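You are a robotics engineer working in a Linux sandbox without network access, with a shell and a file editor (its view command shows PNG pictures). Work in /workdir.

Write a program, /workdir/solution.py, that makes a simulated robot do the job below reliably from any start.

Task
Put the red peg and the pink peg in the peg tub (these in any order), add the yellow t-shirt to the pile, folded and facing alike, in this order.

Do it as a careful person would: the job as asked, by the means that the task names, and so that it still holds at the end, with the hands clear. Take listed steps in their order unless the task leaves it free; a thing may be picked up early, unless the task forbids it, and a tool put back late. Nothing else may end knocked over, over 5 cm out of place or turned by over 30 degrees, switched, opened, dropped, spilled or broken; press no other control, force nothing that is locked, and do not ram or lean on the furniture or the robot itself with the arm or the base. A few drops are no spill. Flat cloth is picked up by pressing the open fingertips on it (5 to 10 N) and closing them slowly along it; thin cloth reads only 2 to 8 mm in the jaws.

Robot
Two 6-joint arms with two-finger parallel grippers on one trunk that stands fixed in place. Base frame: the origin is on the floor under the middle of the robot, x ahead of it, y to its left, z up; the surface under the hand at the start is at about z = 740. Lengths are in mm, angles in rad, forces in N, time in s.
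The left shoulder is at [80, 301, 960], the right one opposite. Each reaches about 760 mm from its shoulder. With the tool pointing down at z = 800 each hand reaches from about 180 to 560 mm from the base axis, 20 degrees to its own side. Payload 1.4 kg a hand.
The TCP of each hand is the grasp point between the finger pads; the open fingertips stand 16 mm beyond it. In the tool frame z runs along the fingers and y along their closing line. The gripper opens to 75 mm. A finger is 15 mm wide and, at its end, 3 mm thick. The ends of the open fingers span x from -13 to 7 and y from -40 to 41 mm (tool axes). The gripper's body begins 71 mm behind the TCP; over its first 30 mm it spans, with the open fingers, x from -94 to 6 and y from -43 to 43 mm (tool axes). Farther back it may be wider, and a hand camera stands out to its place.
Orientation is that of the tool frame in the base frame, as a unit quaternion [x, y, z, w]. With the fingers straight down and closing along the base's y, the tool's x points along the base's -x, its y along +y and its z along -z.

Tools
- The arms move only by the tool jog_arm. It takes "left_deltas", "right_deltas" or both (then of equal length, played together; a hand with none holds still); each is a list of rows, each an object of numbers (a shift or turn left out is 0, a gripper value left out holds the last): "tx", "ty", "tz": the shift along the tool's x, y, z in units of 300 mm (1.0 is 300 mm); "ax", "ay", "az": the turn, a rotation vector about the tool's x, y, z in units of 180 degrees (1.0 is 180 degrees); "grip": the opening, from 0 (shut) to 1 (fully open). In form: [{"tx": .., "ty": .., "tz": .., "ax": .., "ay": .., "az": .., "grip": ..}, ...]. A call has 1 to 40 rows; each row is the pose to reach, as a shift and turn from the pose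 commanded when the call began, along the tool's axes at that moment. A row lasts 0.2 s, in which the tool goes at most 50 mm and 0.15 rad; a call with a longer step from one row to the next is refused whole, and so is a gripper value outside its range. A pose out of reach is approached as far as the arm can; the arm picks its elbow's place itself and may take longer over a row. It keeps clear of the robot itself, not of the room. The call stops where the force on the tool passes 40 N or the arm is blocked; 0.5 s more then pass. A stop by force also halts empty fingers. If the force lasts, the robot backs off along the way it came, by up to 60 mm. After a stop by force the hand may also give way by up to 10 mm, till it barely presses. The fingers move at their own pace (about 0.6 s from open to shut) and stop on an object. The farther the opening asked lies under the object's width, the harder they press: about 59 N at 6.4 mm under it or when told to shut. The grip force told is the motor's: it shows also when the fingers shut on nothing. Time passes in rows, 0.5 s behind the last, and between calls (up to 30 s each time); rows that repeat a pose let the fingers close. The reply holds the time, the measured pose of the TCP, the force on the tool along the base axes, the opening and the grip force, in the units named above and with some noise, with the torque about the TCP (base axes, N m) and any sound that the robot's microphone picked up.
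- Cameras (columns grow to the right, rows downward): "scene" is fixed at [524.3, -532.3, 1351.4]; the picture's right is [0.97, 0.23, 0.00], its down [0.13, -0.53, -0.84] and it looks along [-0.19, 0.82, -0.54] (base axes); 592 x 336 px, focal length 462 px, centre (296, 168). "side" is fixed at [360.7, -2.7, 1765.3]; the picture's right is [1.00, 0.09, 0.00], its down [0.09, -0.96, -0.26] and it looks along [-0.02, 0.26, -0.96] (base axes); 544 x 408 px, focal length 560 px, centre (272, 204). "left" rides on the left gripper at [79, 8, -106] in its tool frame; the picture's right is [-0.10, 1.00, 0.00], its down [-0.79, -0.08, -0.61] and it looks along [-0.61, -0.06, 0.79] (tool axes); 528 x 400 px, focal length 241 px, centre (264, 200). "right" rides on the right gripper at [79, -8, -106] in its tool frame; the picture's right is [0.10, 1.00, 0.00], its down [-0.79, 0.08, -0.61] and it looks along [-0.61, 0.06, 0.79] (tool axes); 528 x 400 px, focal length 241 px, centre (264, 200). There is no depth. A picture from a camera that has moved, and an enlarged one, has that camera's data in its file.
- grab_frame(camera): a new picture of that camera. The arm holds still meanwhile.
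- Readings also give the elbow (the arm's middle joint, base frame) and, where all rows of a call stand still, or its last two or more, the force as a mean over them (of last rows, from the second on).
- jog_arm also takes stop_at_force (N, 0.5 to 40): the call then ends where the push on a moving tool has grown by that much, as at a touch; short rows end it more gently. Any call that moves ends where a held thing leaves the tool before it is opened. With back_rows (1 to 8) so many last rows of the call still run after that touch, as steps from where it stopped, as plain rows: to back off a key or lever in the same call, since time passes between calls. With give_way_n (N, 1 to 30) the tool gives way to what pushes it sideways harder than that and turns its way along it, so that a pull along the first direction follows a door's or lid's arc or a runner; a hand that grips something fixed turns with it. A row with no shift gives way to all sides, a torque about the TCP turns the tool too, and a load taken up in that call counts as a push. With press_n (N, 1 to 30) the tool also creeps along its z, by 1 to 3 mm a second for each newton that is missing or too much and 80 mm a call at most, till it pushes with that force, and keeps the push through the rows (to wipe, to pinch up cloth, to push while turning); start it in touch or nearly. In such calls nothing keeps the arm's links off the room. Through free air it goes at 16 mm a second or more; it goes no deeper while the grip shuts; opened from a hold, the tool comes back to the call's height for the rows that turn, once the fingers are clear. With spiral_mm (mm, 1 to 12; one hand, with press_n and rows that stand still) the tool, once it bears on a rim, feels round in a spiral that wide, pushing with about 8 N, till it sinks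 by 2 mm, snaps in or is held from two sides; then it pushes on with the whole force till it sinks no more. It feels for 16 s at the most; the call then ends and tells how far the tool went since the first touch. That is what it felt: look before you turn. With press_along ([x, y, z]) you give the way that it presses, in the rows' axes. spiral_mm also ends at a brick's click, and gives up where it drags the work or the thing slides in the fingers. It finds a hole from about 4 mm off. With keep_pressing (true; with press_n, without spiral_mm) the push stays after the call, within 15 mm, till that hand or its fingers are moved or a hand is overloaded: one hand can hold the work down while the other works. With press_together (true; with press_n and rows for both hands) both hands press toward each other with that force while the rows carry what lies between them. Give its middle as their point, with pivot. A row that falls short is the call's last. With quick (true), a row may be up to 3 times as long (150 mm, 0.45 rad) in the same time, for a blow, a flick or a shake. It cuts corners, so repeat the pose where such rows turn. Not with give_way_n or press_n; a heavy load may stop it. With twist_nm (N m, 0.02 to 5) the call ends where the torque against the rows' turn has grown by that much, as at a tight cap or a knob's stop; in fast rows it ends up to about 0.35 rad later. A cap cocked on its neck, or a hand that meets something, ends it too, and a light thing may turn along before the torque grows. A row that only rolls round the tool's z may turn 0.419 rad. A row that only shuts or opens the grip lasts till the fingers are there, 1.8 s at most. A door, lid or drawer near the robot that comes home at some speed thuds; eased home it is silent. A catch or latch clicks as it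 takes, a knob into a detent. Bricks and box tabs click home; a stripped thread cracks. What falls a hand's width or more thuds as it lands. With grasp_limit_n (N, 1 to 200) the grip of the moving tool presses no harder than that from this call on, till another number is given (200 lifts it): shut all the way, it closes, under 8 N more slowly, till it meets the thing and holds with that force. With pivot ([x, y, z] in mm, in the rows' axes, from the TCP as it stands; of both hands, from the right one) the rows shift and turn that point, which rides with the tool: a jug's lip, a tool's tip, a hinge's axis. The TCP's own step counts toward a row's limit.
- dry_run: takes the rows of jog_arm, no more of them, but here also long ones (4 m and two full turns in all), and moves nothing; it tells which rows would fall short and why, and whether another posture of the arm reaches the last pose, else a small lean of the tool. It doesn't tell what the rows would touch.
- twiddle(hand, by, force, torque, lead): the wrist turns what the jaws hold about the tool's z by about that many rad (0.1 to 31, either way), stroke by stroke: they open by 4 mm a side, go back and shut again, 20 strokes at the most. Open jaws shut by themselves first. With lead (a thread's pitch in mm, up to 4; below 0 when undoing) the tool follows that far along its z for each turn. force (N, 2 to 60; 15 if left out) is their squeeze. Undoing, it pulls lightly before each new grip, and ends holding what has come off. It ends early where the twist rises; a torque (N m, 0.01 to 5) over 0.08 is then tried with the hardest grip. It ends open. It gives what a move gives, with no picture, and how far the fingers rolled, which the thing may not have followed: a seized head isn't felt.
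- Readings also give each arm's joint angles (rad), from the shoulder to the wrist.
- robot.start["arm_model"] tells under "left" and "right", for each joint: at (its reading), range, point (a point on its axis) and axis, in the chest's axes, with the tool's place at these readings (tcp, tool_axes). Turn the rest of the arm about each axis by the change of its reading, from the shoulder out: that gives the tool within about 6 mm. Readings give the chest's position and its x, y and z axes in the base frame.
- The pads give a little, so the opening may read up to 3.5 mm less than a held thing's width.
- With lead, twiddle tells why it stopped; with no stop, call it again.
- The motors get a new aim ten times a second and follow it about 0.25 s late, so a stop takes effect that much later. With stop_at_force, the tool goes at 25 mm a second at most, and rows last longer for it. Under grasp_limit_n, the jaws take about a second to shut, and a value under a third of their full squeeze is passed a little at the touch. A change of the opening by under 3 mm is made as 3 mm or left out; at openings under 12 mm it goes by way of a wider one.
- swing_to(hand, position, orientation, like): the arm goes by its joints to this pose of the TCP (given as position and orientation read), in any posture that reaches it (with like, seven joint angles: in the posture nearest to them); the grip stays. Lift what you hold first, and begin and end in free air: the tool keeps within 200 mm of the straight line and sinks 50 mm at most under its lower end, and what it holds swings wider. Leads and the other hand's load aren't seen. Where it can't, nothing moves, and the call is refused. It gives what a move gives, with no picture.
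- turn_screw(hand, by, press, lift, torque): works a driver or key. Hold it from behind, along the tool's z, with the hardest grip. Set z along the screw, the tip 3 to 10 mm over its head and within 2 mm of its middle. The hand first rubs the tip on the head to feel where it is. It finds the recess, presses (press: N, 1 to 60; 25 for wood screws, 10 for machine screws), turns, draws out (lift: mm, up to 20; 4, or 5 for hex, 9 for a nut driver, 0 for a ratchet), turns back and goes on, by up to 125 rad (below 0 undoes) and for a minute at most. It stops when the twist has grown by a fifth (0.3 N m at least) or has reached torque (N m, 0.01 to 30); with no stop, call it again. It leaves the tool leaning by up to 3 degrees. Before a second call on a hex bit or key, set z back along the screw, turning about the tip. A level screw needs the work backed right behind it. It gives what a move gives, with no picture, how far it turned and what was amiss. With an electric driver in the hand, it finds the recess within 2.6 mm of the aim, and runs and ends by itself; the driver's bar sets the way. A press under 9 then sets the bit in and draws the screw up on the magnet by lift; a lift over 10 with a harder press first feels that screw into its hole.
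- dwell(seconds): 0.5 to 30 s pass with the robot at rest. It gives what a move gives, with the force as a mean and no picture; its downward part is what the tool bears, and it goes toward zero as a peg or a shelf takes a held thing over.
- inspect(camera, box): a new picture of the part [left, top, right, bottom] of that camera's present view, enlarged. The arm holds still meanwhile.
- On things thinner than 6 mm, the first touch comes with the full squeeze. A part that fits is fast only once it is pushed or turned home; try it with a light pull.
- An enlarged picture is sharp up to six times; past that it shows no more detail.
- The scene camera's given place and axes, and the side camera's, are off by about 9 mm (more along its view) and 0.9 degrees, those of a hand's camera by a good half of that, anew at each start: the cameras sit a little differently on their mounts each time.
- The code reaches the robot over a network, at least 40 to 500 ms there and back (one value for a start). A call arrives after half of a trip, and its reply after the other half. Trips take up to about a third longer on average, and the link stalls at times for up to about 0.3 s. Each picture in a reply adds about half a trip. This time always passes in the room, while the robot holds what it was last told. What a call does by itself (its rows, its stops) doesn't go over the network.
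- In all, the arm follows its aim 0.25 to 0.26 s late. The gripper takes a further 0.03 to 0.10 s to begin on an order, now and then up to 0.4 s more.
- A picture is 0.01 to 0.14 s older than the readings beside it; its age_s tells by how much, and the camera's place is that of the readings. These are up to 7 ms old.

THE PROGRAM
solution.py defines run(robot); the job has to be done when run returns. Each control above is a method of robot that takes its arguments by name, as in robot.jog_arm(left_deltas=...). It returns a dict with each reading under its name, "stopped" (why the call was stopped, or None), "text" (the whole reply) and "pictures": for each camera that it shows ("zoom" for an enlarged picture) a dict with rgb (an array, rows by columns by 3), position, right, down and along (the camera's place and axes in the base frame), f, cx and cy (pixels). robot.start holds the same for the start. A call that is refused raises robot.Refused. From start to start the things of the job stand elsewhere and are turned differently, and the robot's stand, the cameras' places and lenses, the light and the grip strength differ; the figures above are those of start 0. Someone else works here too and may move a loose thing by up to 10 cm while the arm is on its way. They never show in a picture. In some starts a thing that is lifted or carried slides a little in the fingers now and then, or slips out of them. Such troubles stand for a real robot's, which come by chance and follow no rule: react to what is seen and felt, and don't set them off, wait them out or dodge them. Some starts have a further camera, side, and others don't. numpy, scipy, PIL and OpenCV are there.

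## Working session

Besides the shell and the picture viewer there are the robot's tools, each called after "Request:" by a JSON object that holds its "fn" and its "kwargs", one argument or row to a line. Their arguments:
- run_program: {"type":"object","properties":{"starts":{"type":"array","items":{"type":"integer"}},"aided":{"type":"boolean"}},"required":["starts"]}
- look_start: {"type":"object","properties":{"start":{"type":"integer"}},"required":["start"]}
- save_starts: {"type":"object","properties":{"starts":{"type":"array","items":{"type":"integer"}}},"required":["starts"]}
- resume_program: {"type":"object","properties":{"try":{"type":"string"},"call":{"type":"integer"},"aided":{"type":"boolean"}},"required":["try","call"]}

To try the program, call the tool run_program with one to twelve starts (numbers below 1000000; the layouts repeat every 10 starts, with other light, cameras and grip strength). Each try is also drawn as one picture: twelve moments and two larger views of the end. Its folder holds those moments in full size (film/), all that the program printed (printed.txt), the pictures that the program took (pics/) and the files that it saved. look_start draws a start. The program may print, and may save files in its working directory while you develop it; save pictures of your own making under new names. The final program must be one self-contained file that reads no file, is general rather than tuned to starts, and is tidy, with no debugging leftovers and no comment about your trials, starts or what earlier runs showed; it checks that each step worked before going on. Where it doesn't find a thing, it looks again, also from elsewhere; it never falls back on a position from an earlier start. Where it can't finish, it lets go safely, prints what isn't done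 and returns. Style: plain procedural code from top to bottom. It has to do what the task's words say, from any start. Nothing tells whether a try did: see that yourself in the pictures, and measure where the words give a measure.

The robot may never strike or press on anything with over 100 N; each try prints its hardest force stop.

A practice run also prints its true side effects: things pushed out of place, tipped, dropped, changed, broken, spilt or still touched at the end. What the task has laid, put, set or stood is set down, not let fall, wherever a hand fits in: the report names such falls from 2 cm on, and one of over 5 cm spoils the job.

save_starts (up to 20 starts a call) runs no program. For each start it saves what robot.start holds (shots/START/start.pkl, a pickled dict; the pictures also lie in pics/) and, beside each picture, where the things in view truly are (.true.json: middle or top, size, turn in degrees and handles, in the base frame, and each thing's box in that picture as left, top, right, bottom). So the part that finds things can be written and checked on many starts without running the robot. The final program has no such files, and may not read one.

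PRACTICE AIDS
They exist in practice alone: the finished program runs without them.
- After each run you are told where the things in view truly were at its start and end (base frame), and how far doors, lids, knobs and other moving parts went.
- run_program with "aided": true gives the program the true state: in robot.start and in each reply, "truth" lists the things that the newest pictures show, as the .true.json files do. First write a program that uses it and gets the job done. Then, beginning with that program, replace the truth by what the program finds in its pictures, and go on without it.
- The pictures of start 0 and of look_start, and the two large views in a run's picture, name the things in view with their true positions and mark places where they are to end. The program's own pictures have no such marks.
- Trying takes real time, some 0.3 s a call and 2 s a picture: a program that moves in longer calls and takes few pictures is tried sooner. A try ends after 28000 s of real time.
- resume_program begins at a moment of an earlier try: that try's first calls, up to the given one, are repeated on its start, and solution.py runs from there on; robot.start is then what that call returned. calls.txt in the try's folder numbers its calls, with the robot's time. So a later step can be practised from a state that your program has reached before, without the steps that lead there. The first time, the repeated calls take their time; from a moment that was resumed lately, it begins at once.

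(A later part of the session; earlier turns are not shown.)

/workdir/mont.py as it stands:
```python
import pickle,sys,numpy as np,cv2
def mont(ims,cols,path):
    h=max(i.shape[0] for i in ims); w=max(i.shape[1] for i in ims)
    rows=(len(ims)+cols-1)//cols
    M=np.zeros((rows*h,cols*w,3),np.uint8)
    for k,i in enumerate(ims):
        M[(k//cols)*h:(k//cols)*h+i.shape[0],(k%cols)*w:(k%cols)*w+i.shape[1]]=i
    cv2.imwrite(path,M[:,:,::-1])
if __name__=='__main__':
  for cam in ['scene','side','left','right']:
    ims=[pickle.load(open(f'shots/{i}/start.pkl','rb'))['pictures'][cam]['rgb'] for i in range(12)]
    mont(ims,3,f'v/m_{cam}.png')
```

Request:
{"fn": "run_program", "kwargs": {
  "starts": [200,201,202,203,204,205,206,207,208,209,211,212]
}}

```text
start 200: the program ran to its end; ended at 416 s after 183 calls; force stops 0; side effects: none; picture: runs/049_start200/film.png
truly, at the start (base frame, mm): red peg middle [286.0, 262.0, 748.0], turned -32.0 degrees; peg tub middle [622.0, 402.0, 757.0], turned -75.0 degrees; pink peg middle [454.0, 266.0, 748.0], turned -16.0 degrees; yellow t-shirt middle [491.0, 50.0, 742.0], its own corners (two of the hem, then the upper outer ends) [[259.0, -117.0, 742.0], [260.0, 216.0, 742.0], [606.0, 302.0, 743.0], [606.0, -203.0, 743.0]], the middle of its top edge [694.0, 50.0, 742.0], 100% lying open; folded blue t-shirt middle [376.0, 452.0, 771.0], turned -88.0 degrees; folded white t-shirt middle [374.0, 456.0, 750.0], turned -91.0 degrees; side panel middle [285.0, -345.0, 768.0], turned -90.0 degrees; side panel middle [337.0, -345.0, 768.0], turned -90.0 degrees; green roof middle [425.0, -341.0, 750.0], turned -90.0 degrees
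truly, at the end (base frame, mm): red peg middle [640.0, 412.0, 752.0], turned 105.0 degrees; peg tub middle [622.0, 402.0, 757.0], turned -75.0 degrees; pink peg middle [614.0, 399.0, 752.0], turned 107.0 degrees; yellow t-shirt middle [369.0, 438.0, 794.0], its own corners (two of the hem, then the upper outer ends) [[456.0, 470.0, 783.0], [443.0, 402.0, 792.0], [399.0, 487.0, 803.0], [385.0, 517.0, 806.0]], the middle of its top edge [486.0, 450.0, 783.0], 27% lying open; side panel middle [285.0, -345.0, 768.0], turned -90.0 degrees; side panel middle [337.0, -345.0, 768.0], turned -90.0 degrees; folded blue t-shirt middle [375.0, 445.0, 771.0], turned -87.0 degrees; folded white t-shirt middle [377.0, 446.0, 750.0], turned -87.0 degrees; long bench middle [295.0, -500.0, 749.0], turned -90.0 degrees; green roof middle [425.0, -341.0, 750.0], turned -90.0 degrees; long bench middle [295.0, -615.0, 749.0], turned -90.0 degrees; floor board middle [548.0, -445.0, 779.0], turned -90.0 degrees; driver seat middle [295.0, -710.0, 757.0], turned -90.0 degrees
The yellow t-shirt's edges are seen within 18 mm of the pile's.
Done.

start 201: the program ran to its end; ended at 376 s after 189 calls; force stops 0; side effects: none; picture: runs/049_start201/film.png
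truly, at the start (base frame, mm): red peg middle [249.0, 363.0, 748.0], turned 19.0 degrees; peg tub middle [612.0, 552.0, 757.0], turned 76.0 degrees; pink peg middle [387.0, 326.0, 748.0], turned 36.0 degrees; yellow t-shirt middle [441.0, 100.0, 742.0], its own corners (two of the hem, then the upper outer ends) [[209.0, -67.0, 742.0], [210.0, 266.0, 742.0], [556.0, 352.0, 743.0], [556.0, -153.0, 743.0]], the middle of its top edge [644.0, 100.0, 742.0], 100% lying open; folded blue t-shirt middle [378.0, 548.0, 771.0], turned -101.0 degrees; folded white t-shirt middle [376.0, 548.0, 750.0], turned -104.0 degrees; side panel middle [287.0, -295.0, 768.0], turned -90.0 degrees; side panel middle [235.0, -295.0, 768.0], turned -90.0 degrees; green roof middle [375.0, -291.0, 750.0], turned -90.0 degrees
truly, at the end (base frame, mm): red peg middle [633.0, 555.0, 752.0], turned 80.0 degrees; peg tub middle [617.0, 553.0, 757.0], turned 77.0 degrees; pink peg middle [615.0, 557.0, 752.0], turned 74.0 degrees; yellow t-shirt middle [363.0, 537.0, 793.0], its own corners (two of the hem, then the upper outer ends) [[454.0, 557.0, 783.0], [432.0, 485.0, 792.0], [405.0, 583.0, 801.0], [400.0, 620.0, 795.0]], the middle of its top edge [480.0, 537.0, 783.0], 27% lying open; side panel middle [287.0, -295.0, 768.0], turned -90.0 degrees; side panel middle [235.0, -295.0, 768.0], turned -90.0 degrees; long bench middle [245.0, -450.0, 749.0], turned -90.0 degrees; green roof middle [375.0, -291.0, 750.0], turned -90.0 degrees; folded blue t-shirt middle [375.0, 544.0, 771.0], turned -93.0 degrees; folded white t-shirt middle [373.0, 539.0, 750.0], turned -94.0 degrees; long bench middle [245.0, -565.0, 749.0], turned -90.0 degrees; floor board middle [498.0, -395.0, 779.0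], turned -90.0 degrees; driver seat middle [245.0, -660.0, 757.0], turned -90.0 degrees; leaflet middle [643.0, -560.0, 873.0], turned -90.0 degrees
The yellow t-shirt's edges are seen within 17 mm of the pile's.
Done.

start 202: the program ran to its end; ended at 441 s after 183 calls; force stops 0; side effects: none; picture: runs/049_start202/film.png
truly, at the start (base frame, mm): red peg middle [305.0, 283.0, 748.0], turned 0.0 degrees; peg tub middle [717.0, 515.0, 757.0], turned -89.0 degrees; pink peg middle [313.0, 244.0, 748.0], turned -3.0 degrees; yellow t-shirt middle [491.0, 50.0, 742.0], its own corners (two of the hem, then the upper outer ends) [[259.0, -117.0, 742.0], [260.0, 216.0, 742.0], [606.0, 302.0, 743.0], [606.0, -203.0, 743.0]], the middle of its top edge [694.0, 50.0, 742.0], 100% lying open; folded blue t-shirt middle [401.0, 462.0, 771.0], turned -86.0 degrees; folded white t-shirt middle [402.0, 468.0, 750.0], turned -89.0 degrees; side panel middle [285.0, -345.0, 768.0], turned -90.0 degrees; side panel middle [337.0, -345.0, 768.0], turned -90.0 degrees; green roof middle [425.0, -341.0, 750.0], turned -90.0 degrees
truly, at the end (base frame, mm): red peg middle [725.0, 516.0, 752.0], turned 106.0 degrees; peg tub middle [705.0, 513.0, 757.0], turned -86.0 degrees; pink peg middle [705.0, 513.0, 752.0], turned 97.0 degrees; yellow t-shirt middle [403.0, 452.0, 794.0], its own corners (two of the hem, then the upper outer ends) [[498.0, 483.0, 786.0], [465.0, 379.0, 797.0], [444.0, 501.0, 805.0], [432.0, 536.0, 794.0]], the middle of its top edge [516.0, 461.0, 782.0], 27% lying open; side panel middle [285.0, -345.0, 768.0], turned -90.0 degrees; side panel middle [337.0, -345.0, 768.0], turned -90.0 degrees; folded blue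 t-shirt middle [404.0, 456.0, 771.0], turned -83.0 degrees; long bench middle [295.0, -500.0, 749.0], turned -90.0 degrees; folded white t-shirt middle [405.0, 460.0, 750.0], turned -84.0 degrees; green roof middle [425.0, -341.0, 750.0], turned -90.0 degrees; long bench middle [295.0, -615.0, 749.0], turned -90.0 degrees; floor board middle [548.0, -445.0, 779.0], turned -90.0 degrees; driver seat middle [295.0, -710.0, 757.0], turned -90.0 degrees; windscreen frame middle [295.0, -765.0, 768.0], turned -90.0 degrees
The yellow t-shirt's edges are seen within 15 mm of the pile's.
Done.

start 203: the program ran to its end; ended at 355 s after 182 calls; force stops 0; side effects: none; picture: runs/049_start203/film.png
truly, at the start (base frame, mm): red peg middle [311.0, 307.0, 748.0], turned 2.0 degrees; peg tub middle [645.0, 447.0, 757.0], turned 120.0 degrees; pink peg middle [416.0, 334.0, 748.0], turned -7.0 degrees; yellow t-shirt middle [491.0, 100.0, 742.0], its own corners (two of the hem, then the upper outer ends) [[259.0, -67.0, 742.0], [260.0, 266.0, 742.0], [606.0, 352.0, 743.0], [606.0, -153.0, 743.0]], the middle of its top edge [694.0, 100.0, 742.0], 100% lying open; folded blue t-shirt middle [384.0, 492.0, 771.0], turned -82.0 degrees; folded white t-shirt middle [384.0, 500.0, 750.0], turned -84.0 degrees; side panel middle [285.0, -295.0, 768.0], turned -90.0 degrees; side panel middle [337.0, -295.0, 768.0], turned -90.0 degrees; green roof middle [425.0, -291.0, 750.0], turned -90.0 degrees
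truly, at the end (base frame, mm): red peg middle [660.0, 457.0, 752.0], turned 120.0 degrees; peg tub middle [645.0, 447.0, 757.0], turned 120.0 degrees; pink peg middle [637.0, 446.0, 752.0], turned 119.0 degrees; yellow t-shirt middle [379.0, 491.0, 794.0], its own corners (two of the hem, then the upper outer ends) [[464.0, 523.0, 783.0], [458.0, 457.0, 792.0], [413.0, 550.0, 808.0], [390.0, 567.0, 809.0]], the middle of its top edge [494.0, 510.0, 783.0], 28% lying open; side panel middle [285.0, -295.0, 768.0], turned -90.0 degrees; side panel middle [337.0, -295.0, 768.0], turned -90.0 degrees; long bench middle [295.0, -450.0, 749.0], turned -90.0 degrees; folded blue t-shirt middle [387.0, 488.0, 771.0], turned -79.0 degrees; folded white t-shirt middle [387.0, 494.0, 750.0], turned -80.0 degrees; green roof middle [425.0, -291.0, 750.0], turned -90.0 degrees; long bench middle [295.0, -565.0, 749.0], turned -90.0 degrees; floor board middle [548.0, -395.0, 779.0], turned -90.0 degrees; driver seat middle [295.0, -660.0, 757.0], turned -90.0 degrees; windscreen frame middle [295.0, -715.0, 768.0], turned -90.0 degrees
The yellow t-shirt's edges are seen within 8 mm of the pile's.
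Done.

start 204: the program ran to its end; ended at 413 s after 186 calls; force stops 0; side effects: none; picture: runs/049_start204/film.png
truly, at the start (base frame, mm): red peg middle [295.0, 330.0, 748.0], turned 8.0 degrees; peg tub middle [663.0, 443.0, 757.0], turned 142.0 degrees; pink peg middle [411.0, 286.0, 748.0], turned -7.0 degrees; yellow t-shirt middle [491.0, 100.0, 742.0], its own corners (two of the hem, then the upper outer ends) [[259.0, -67.0, 742.0], [260.0, 266.0, 742.0], [606.0, 352.0, 743.0], [606.0, -153.0, 743.0]], the middle of its top edge [694.0, 100.0, 742.0], 100% lying open; folded blue t-shirt middle [403.0, 480.0, 771.0], turned -81.0 degrees; folded white t-shirt middle [403.0, 489.0, 750.0], turned -84.0 degrees; side panel middle [285.0, -295.0, 768.0], turned -90.0 degrees; side panel middle [337.0, -295.0, 768.0], turned -90.0 degrees; green roof middle [425.0, -291.0, 750.0], turned -90.0 degrees
truly, at the end (base frame, mm): red peg middle [677.0, 454.0, 752.0], turned -39.0 degrees; peg tub middle [663.0, 443.0, 757.0], turned 142.0 degrees; pink peg middle [658.0, 445.0, 752.0], turned -33.0 degrees; yellow t-shirt middle [398.0, 473.0, 793.0], its own corners (two of the hem, then the upper outer ends) [[485.0, 498.0, 783.0], [476.0, 444.0, 794.0], [433.0, 523.0, 802.0], [406.0, 554.0, 806.0]], the middle of its top edge [510.0, 488.0, 783.0], 27% lying open; side panel middle [285.0, -295.0, 768.0], turned -90.0 degrees; side panel middle [337.0, -295.0, 768.0], turned -90.0 degrees; long bench middle [295.0, -450.0, 749.0], turned -90.0 degrees; folded blue t-shirt middle [412.0, 475.0, 771.0], turned -83.0 degrees; folded white t-shirt middle [413.0, 468.0, 750.0], turned -87.0 degrees; green roof middle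 [425.0, -291.0, 750.0], turned -90.0 degrees; long bench middle [295.0, -565.0, 749.0], turned -90.0 degrees; driver seat middle [295.0, -660.0, 757.0], turned -90.0 degrees; floor board middle [548.0, -395.0, 779.0], turned -90.0 degrees; windscreen frame middle [295.0, -715.0, 768.0], turned -90.0 degrees
The yellow t-shirt's edges are seen within 15 mm of the pile's.
Done.

start 205: the program ran to its end; ended at 378 s after 193 calls; force stops 0; side effects: none; picture: runs/049_start205/film.png
truly, at the start (base frame, mm): red peg middle [303.0, 308.0, 748.0], turned 7.0 degrees; peg tub middle [664.0, 557.0, 757.0], turned -90.0 degrees; pink peg middle [409.0, 339.0, 748.0], turned 17.0 degrees; yellow t-shirt middle [491.0, 100.0, 742.0], its own corners (two of the hem, then the upper outer ends) [[259.0, -67.0, 742.0], [260.0, 266.0, 742.0], [606.0, 352.0, 743.0], [606.0, -153.0, 743.0]], the middle of its top edge [694.0, 100.0, 742.0], 100% lying open; folded blue t-shirt middle [373.0, 487.0, 771.0], turned -89.0 degrees; folded white t-shirt middle [371.0, 490.0, 750.0], turned -91.0 degrees; side panel middle [285.0, -295.0, 768.0], turned -90.0 degrees; side panel middle [337.0, -295.0, 768.0], turned -90.0 degrees; green roof middle [425.0, -291.0, 750.0], turned -90.0 degrees
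truly, at the end (base frame, mm): red peg middle [672.0, 551.0, 752.0], turned 92.0 degrees; peg tub middle [655.0, 552.0, 757.0], turned -87.0 degrees; pink peg middle [629.0, 554.0, 753.0], turned 92.0 degrees; yellow t-shirt middle [369.0, 503.0, 794.0], its own corners (two of the hem, then the upper outer ends) [[450.0, 503.0, 783.0], [465.0, 460.0, 788.0], [420.0, 559.0, 799.0], [391.0, 572.0, 794.0]], the middle of its top edge [484.0, 514.0, 783.0], 27% lying open; side panel middle [285.0, -295.0, 768.0], turned -90.0 degrees; side panel middle [337.0, -295.0, 768.0], turned -90.0 degrees; long bench middle [295.0, -450.0, 749.0], turned -90.0 degrees; folded blue t-shirt middle [375.0, 482.0, 771.0], turned -88.0 degrees; folded white t-shirt middle [376.0, 485.0, 750.0], turned -88.0 degrees; green roof middle [425.0, -291.0, 750.0], turned -90.0 degrees; long bench middle [295.0, -565.0, 749.0], turned -90.0 degrees; floor board middle [548.0, -395.0, 779.0], turned -90.0 degrees; driver seat middle [295.0, -660.0, 757.0], turned -90.0 degrees; windscreen frame middle [295.0, -715.0, 768.0], turned -90.0 degrees
The yellow t-shirt's edges are seen within 7 mm of the pile's.
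Done.

start 206: the program ran to its end; ended at 381 s after 189 calls; force stops 0; side effects: none; picture: runs/049_start206/film.png
truly, at the start (base frame, mm): red peg middle [276.0, 341.0, 748.0], turned -11.0 degrees; peg tub middle [609.0, 493.0, 757.0], turned -164.0 degrees; pink peg middle [375.0, 341.0, 748.0], turned 0.0 degrees; yellow t-shirt middle [441.0, 150.0, 742.0], its own corners (two of the hem, then the upper outer ends) [[210.0, -17.0, 742.0], [210.0, 316.0, 742.0], [556.0, 402.0, 743.0], [556.0, -103.0, 743.0]], the middle of its top edge [644.0, 150.0, 742.0], 100% lying open; side panel middle [287.0, -245.0, 768.0], turned -90.0 degrees; side panel middle [235.0, -245.0, 768.0], turned -90.0 degrees; folded blue t-shirt middle [351.0, 541.0, 771.0], turned -90.0 degrees; green roof middle [375.0, -241.0, 750.0], turned -90.0 degrees; folded white t-shirt middle [349.0, 543.0, 750.0], turned -93.0 degrees
truly, at the end (base frame, mm): red peg middle [606.0, 510.0, 752.0], turned 17.0 degrees; peg tub middle [618.0, 495.0, 757.0], turned -164.0 degrees; pink peg middle [618.0, 488.0, 753.0], turned 19.0 degrees; yellow t-shirt middle [339.0, 529.0, 793.0], its own corners (two of the hem, then the upper outer ends) [[429.0, 565.0, 783.0], [411.0, 454.0, 796.0], [378.0, 578.0, 802.0], [367.0, 613.0, 803.0]], the middle of its top edge [453.0, 532.0, 783.0], 29% lying open; long bench middle [245.0, -400.0, 749.0], turned -90.0 degrees; side panel middle [287.0, -245.0, 768.0], turned -90.0 degrees; side panel middle [235.0, -245.0, 768.0], turned -90.0 degrees; long bench middle [245.0, -515.0, 749.0], turned -90.0 degrees; green roof middle [375.0, -241.0, 750.0], turned -90.0 degrees; folded blue t-shirt middle [358.0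, 538.0, 771.0], turned -89.0 degrees; folded white t-shirt middle [360.0, 536.0, 750.0], turned -89.0 degrees; floor board middle [498.0, -345.0, 779.0], turned -90.0 degrees; driver seat middle [245.0, -610.0, 757.0], turned -90.0 degrees; windscreen frame middle [245.0, -665.0, 768.0], turned -90.0 degrees; leaflet middle [643.0, -510.0, 873.0], turned -90.0 degrees
The yellow t-shirt's edges are seen within 18 mm of the pile's.
Done.

start 207: the program ran to its end; ended at 361 s after 191 calls; force stops 0; side effects: none; picture: runs/049_start207/film.png
truly, at the start (base frame, mm): red peg middle [326.0, 288.0, 748.0], turned -3.0 degrees; peg tub middle [620.0, 589.0, 757.0], turned 71.0 degrees; pink peg middle [446.0, 307.0, 748.0], turned 21.0 degrees; yellow t-shirt middle [491.0, 100.0, 742.0], its own corners (two of the hem, then the upper outer ends) [[259.0, -67.0, 742.0], [260.0, 266.0, 742.0], [606.0, 352.0, 743.0], [606.0, -153.0, 743.0]], the middle of its top edge [694.0, 100.0, 742.0], 100% lying open; folded blue t-shirt middle [386.0, 492.0, 771.0], turned -81.0 degrees; folded white t-shirt middle [385.0, 501.0, 750.0], turned -83.0 degrees; side panel middle [285.0, -295.0, 768.0], turned -90.0 degrees; side panel middle [337.0, -295.0, 768.0], turned -90.0 degrees; green roof middle [425.0, -291.0, 750.0], turned -90.0 degrees
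truly, at the end (base frame, mm): red peg middle [634.0, 582.0, 752.0], turned 74.0 degrees; peg tub middle [619.0, 588.0, 757.0], turned 71.0 degrees; pink peg middle [616.0, 593.0, 752.0], turned 68.0 degrees; yellow t-shirt middle [373.0, 480.0, 792.0], its own corners (two of the hem, then the upper outer ends) [[464.0, 545.0, 783.0], [454.0, 459.0, 793.0], [401.0, 538.0, 803.0], [381.0, 563.0, 807.0]], the middle of its top edge [485.0, 504.0, 783.0], 29% lying open; side panel middle [285.0, -295.0, 768.0], turned -90.0 degrees; side panel middle [337.0, -295.0, 768.0], turned -90.0 degrees; long bench middle [295.0, -450.0, 749.0], turned -90.0 degrees; folded blue t-shirt middle [385.0, 489.0, 771.0], turned -79.0 degrees; green roof middle [425.0, -291.0, 750.0], turned -90.0 degrees; folded white t-shirt middle [386.0, 492.0, 750.0], turned -79.0 degrees; long bench middle [295.0, -565.0, 749.0], turned -90.0 degrees; floor board middle [548.0, -395.0, 779.0], turned -90.0 degrees; driver seat middle [295.0, -660.0, 757.0], turned -90.0 degrees; windscreen frame middle [295.0, -715.0, 768.0], turned -90.0 degrees
The yellow t-shirt's edges are seen within 15 mm of the pile's.
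Done.

start 208: the program ran to its end; ended at 382 s after 195 calls; force stops 0; side effects: none; picture: runs/049_start208/film.png
truly, at the start (base frame, mm): red peg middle [283.0, 376.0, 748.0], turned -16.0 degrees; peg tub middle [704.0, 443.0, 757.0], turned -6.0 degrees; pink peg middle [418.0, 365.0, 748.0], turned 5.0 degrees; yellow t-shirt middle [491.0, 150.0, 742.0], its own corners (two of the hem, then the upper outer ends) [[260.0, -17.0, 742.0], [260.0, 316.0, 742.0], [606.0, 402.0, 743.0], [606.0, -103.0, 743.0]], the middle of its top edge [694.0, 150.0, 742.0], 100% lying open; folded blue t-shirt middle [397.0, 542.0, 771.0], turned -76.0 degrees; folded white t-shirt middle [396.0, 551.0, 750.0], turned -78.0 degrees; side panel middle [285.0, -245.0, 768.0], turned -90.0 degrees; side panel middle [337.0, -245.0, 768.0], turned -90.0 degrees; green roof middle [425.0, -241.0, 750.0], turned -90.0 degrees
truly, at the end (base frame, mm): red peg middle [715.0, 459.0, 752.0], turned -31.0 degrees; peg tub middle [710.0, 447.0, 757.0], turned -7.0 degrees; pink peg middle [699.0, 441.0, 752.0], turned -25.0 degrees; yellow t-shirt middle [395.0, 545.0, 795.0], its own corners (two of the hem, then the upper outer ends) [[474.0, 607.0, 783.0], [481.0, 513.0, 797.0], [423.0, 609.0, 804.0], [399.0, 630.0, 794.0]], the middle of its top edge [503.0, 586.0, 783.0], 26% lying open; long bench middle [295.0, -400.0, 749.0], turned -90.0 degrees; side panel middle [285.0, -245.0, 768.0], turned -90.0 degrees; side panel middle [337.0, -245.0, 768.0], turned -90.0 degrees; long bench middle [295.0, -515.0, 749.0], turned -90.0 degrees; green roof middle [425.0, -241.0, 750.0], turned -90.0 degrees; folded blue t-shirt middle [408.0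, 536.0, 771.0], turned -75.0 degrees; folded white t-shirt middle [408.0, 537.0, 750.0], turned -76.0 degrees; driver seat middle [295.0, -610.0, 757.0], turned -90.0 degrees; floor board middle [548.0, -345.0, 779.0], turned -90.0 degrees; windscreen frame middle [295.0, -665.0, 768.0], turned -90.0 degrees
The yellow t-shirt's edges are seen within 10 mm of the pile's.
Done.

start 209: the program ran to its end; ended at 394 s after 191 calls; force stops 0; side effects: none; picture: runs/049_start209/film.png
truly, at the start (base frame, mm): red peg middle [277.0, 243.0, 748.0], turned -9.0 degrees; peg tub middle [656.0, 547.0, 757.0], turned 112.0 degrees; pink peg middle [338.0, 290.0, 748.0], turned 0.0 degrees; yellow t-shirt middle [491.0, 50.0, 742.0], its own corners (two of the hem, then the upper outer ends) [[259.0, -117.0, 742.0], [260.0, 216.0, 742.0], [606.0, 302.0, 743.0], [606.0, -203.0, 743.0]], the middle of its top edge [694.0, 50.0, 742.0], 100% lying open; folded blue t-shirt middle [391.0, 433.0, 771.0], turned -82.0 degrees; folded white t-shirt middle [391.0, 441.0, 750.0], turned -85.0 degrees; side panel middle [285.0, -345.0, 768.0], turned -90.0 degrees; side panel middle [337.0, -345.0, 768.0], turned -90.0 degrees; green roof middle [425.0, -341.0, 750.0], turned -90.0 degrees
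truly, at the end (base frame, mm): red peg middle [675.0, 562.0, 752.0], turned 110.0 degrees; peg tub middle [651.0, 546.0, 757.0], turned 115.0 degrees; pink peg middle [641.0, 552.0, 752.0], turned 113.0 degrees; yellow t-shirt middle [387.0, 428.0, 795.0], its own corners (two of the hem, then the upper outer ends) [[479.0, 447.0, 785.0], [458.0, 389.0, 792.0], [415.0, 483.0, 803.0], [409.0, 493.0, 793.0]], the middle of its top edge [502.0, 445.0, 783.0], 27% lying open; side panel middle [285.0, -345.0, 768.0], turned -90.0 degrees; side panel middle [337.0, -345.0, 768.0], turned -90.0 degrees; folded blue t-shirt middle [396.0, 426.0, 771.0], turned -80.0 degrees; folded white t-shirt middle [397.0, 431.0, 750.0], turned -81.0 degrees; long bench middle [295.0, -500.0, 749.0], turned -90.0 degrees; green roof middle [425.0, -341.0, 750.0], turned -90.0 degrees; long bench middle [295.0, -615.0, 749.0], turned -90.0 degrees; floor board middle [548.0, -445.0, 779.0], turned -90.0 degrees; driver seat middle [295.0, -710.0, 757.0], turned -90.0 degrees
The yellow t-shirt's edges are seen within 13 mm of the pile's.
Done.

start 211: the program ran to its end; ended at 376 s after 192 calls; force stops 0; side effects: none; picture: runs/049_start211/film.png
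truly, at the start (base frame, mm): red peg middle [249.0, 363.0, 748.0], turned 19.0 degrees; peg tub middle [612.0, 552.0, 757.0], turned 76.0 degrees; pink peg middle [387.0, 326.0, 748.0], turned 36.0 degrees; yellow t-shirt middle [441.0, 100.0, 742.0], its own corners (two of the hem, then the upper outer ends) [[209.0, -67.0, 742.0], [210.0, 266.0, 742.0], [556.0, 352.0, 743.0], [556.0, -153.0, 743.0]], the middle of its top edge [644.0, 100.0, 742.0], 100% lying open; folded blue t-shirt middle [378.0, 548.0, 771.0], turned -101.0 degrees; folded white t-shirt middle [376.0, 548.0, 750.0], turned -104.0 degrees; side panel middle [287.0, -295.0, 768.0], turned -90.0 degrees; side panel middle [235.0, -295.0, 768.0], turned -90.0 degrees; green roof middle [375.0, -291.0, 750.0], turned -90.0 degrees
truly, at the end (base frame, mm): red peg middle [629.0, 556.0, 752.0], turned 81.0 degrees; peg tub middle [616.0, 553.0, 757.0], turned 77.0 degrees; pink peg middle [605.0, 555.0, 752.0], turned 75.0 degrees; yellow t-shirt middle [375.0, 564.0, 794.0], its own corners (two of the hem, then the upper outer ends) [[471.0, 576.0, 783.0], [444.0, 535.0, 793.0], [418.0, 610.0, 804.0], [423.0, 638.0, 794.0]], the middle of its top edge [490.0, 552.0, 783.0], 27% lying open; side panel middle [287.0, -295.0, 768.0], turned -90.0 degrees; side panel middle [235.0, -295.0, 768.0], turned -90.0 degrees; long bench middle [245.0, -450.0, 749.0], turned -90.0 degrees; green roof middle [375.0, -291.0, 750.0], turned -90.0 degrees; folded blue t-shirt middle [379.0, 545.0, 771.0], turned -92.0 degrees; folded white t-shirt middle [376.0, 541.0, 750.0], turned -93.0 degrees; long bench middle [245.0, -565.0, 749.0], turned -90.0 degrees; floor board middle [498.0, -395.0, 779.0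], turned -90.0 degrees; driver seat middle [245.0, -660.0, 757.0], turned -90.0 degrees; windscreen frame middle [245.0, -715.0, 768.0], turned -90.0 degrees; leaflet middle [643.0, -560.0, 873.0], turned -90.0 degrees
The yellow t-shirt's edges are seen within 10 mm of the pile's.
Done.

start 212: the program ran to its end; ended at 415 s after 192 calls; force stops 0; side effects: none; picture: runs/049_start212/film.png
truly, at the start (base frame, mm): red peg middle [305.0, 283.0, 748.0], turned 0.0 degrees; peg tub middle [717.0, 515.0, 757.0], turned -89.0 degrees; pink peg middle [313.0, 244.0, 748.0], turned -3.0 degrees; yellow t-shirt middle [491.0, 50.0, 742.0], its own corners (two of the hem, then the upper outer ends) [[259.0, -117.0, 742.0], [260.0, 216.0, 742.0], [606.0, 302.0, 743.0], [606.0, -203.0, 743.0]], the middle of its top edge [694.0, 50.0, 742.0], 100% lying open; folded blue t-shirt middle [401.0, 462.0, 771.0], turned -86.0 degrees; folded white t-shirt middle [402.0, 468.0, 750.0], turned -89.0 degrees; side panel middle [285.0, -345.0, 768.0], turned -90.0 degrees; side panel middle [337.0, -345.0, 768.0], turned -90.0 degrees; green roof middle [425.0, -341.0, 750.0], turned -90.0 degrees
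truly, at the end (base frame, mm): red peg middle [715.0, 512.0, 752.0], turned 102.0 degrees; peg tub middle [704.0, 511.0, 757.0], turned -86.0 degrees; pink peg middle [675.0, 506.0, 753.0], turned 93.0 degrees; yellow t-shirt middle [393.0, 455.0, 793.0], its own corners (two of the hem, then the upper outer ends) [[478.0, 481.0, 783.0], [452.0, 405.0, 793.0], [430.0, 507.0, 803.0], [421.0, 537.0, 800.0]], the middle of its top edge [511.0, 462.0, 783.0], 27% lying open; side panel middle [285.0, -345.0, 768.0], turned -90.0 degrees; side panel middle [337.0, -345.0, 768.0], turned -90.0 degrees; folded blue t-shirt middle [400.0, 455.0, 771.0], turned -83.0 degrees; long bench middle [295.0, -500.0, 749.0], turned -90.0 degrees; folded white t-shirt middle [401.0, 459.0, 750.0], turned -85.0 degrees; green roof middle [425.0, -341.0, 750.0], turned -90.0 degrees; long bench middle [295.0, -615.0, 749.0], turned -90.0 degrees; floor board middle [548.0, -445.0, 779.0], turned -90.0 degrees; driver seat middle [295.0, -710.0, 757.0], turned -90.0 degrees
The yellow t-shirt's edges are seen within 11 mm of the pile's.
Done.
```

```bash
cd /workdir && cp solution.py v/final_049.py && wc -l solution.py && cat fv.py && ls && python3 fv.py 049 1
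```

```text
1333 solution.py
import sys,glob,json,cv2,numpy as np
from mont import mont
# fv.py run index : the index-th last hand picture of each start, seen from above round the yellow patch
ims=[]
for d in sorted(glob.glob(f'runs/{sys.argv[1]}_start*')):
    f=sorted(glob.glob(d+'/pics/*_left.png'))[-int(sys.argv[2])]; j=json.load(open(f[:-3]+'json')); rgb=cv2.imread(f)[...,::-1]
    A=np.array([j['right'],j['down'],j['along']]).T
    def top(cx,cy,half,res):
        X,Y=np.meshgrid(np.arange(cx+half,cx-half,-res),np.arange(cy+half,cy-half,-res),indexing='ij')
        q=(np.dstack([X,Y,X*0+797])-j['position'])@A; p=q[...,:2]/np.maximum(q[...,2:],1e-3)*j['f']+[j['cx'],j['cy']]-.5
        return cv2.remap(np.ascontiguousarray(rgb),np.clip(p,-9,9000).astype('f4'),None,cv2.INTER_CUBIC),X,Y
    im,X,Y=top(420,400,330,3); i=im.astype(float)+1; m=(i[...,2]/i[...,1]<0.5)&(i[...,0]/i[...,1]>0.9)&(i[...,0]/i[...,1]<1.5)&(i[...,0]>60)
    im=top(np.median(X[m]),np.median(Y[m]),165,1.2)[0]; im=np.clip(im*(200/np.percentile(im.max(2),90)),0,255).astype('u1')
    cv2.putText(im,d[-8:],(4,14),0,.5,(255,255,255)); ims.append(im)
mont(ims,4,'v/p.png')
__pycache__
an1.py
an2.py
an3.py
an4.py
an5.py
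an6.py
clear.py
e1.py
e2.py
e3.py
e4.py
e5.py
e6.py
e7.py
e8.py
fv.py
kin.py
lib.py
mk.sh
mkfinal.sh
mock.py
mont.py
pb.py
pics
poses.pkl
pv.py
rect.py
rr.py
runs
rv.py
sa.py
see.py
shots
sm.sh
solution.py
src
src_v1
src_v2
src_v3
src_v4
src_v5
src_v6
src_v7
src_v8
start0
summ.py
sv.py
sz.py
t1.py
t10.py
t11.py
t12.py
t13.py
t2.py
t3.py
t4.py
t5.py
t6.py
t7.py
t8.py
t9.py
v
vv.py
```

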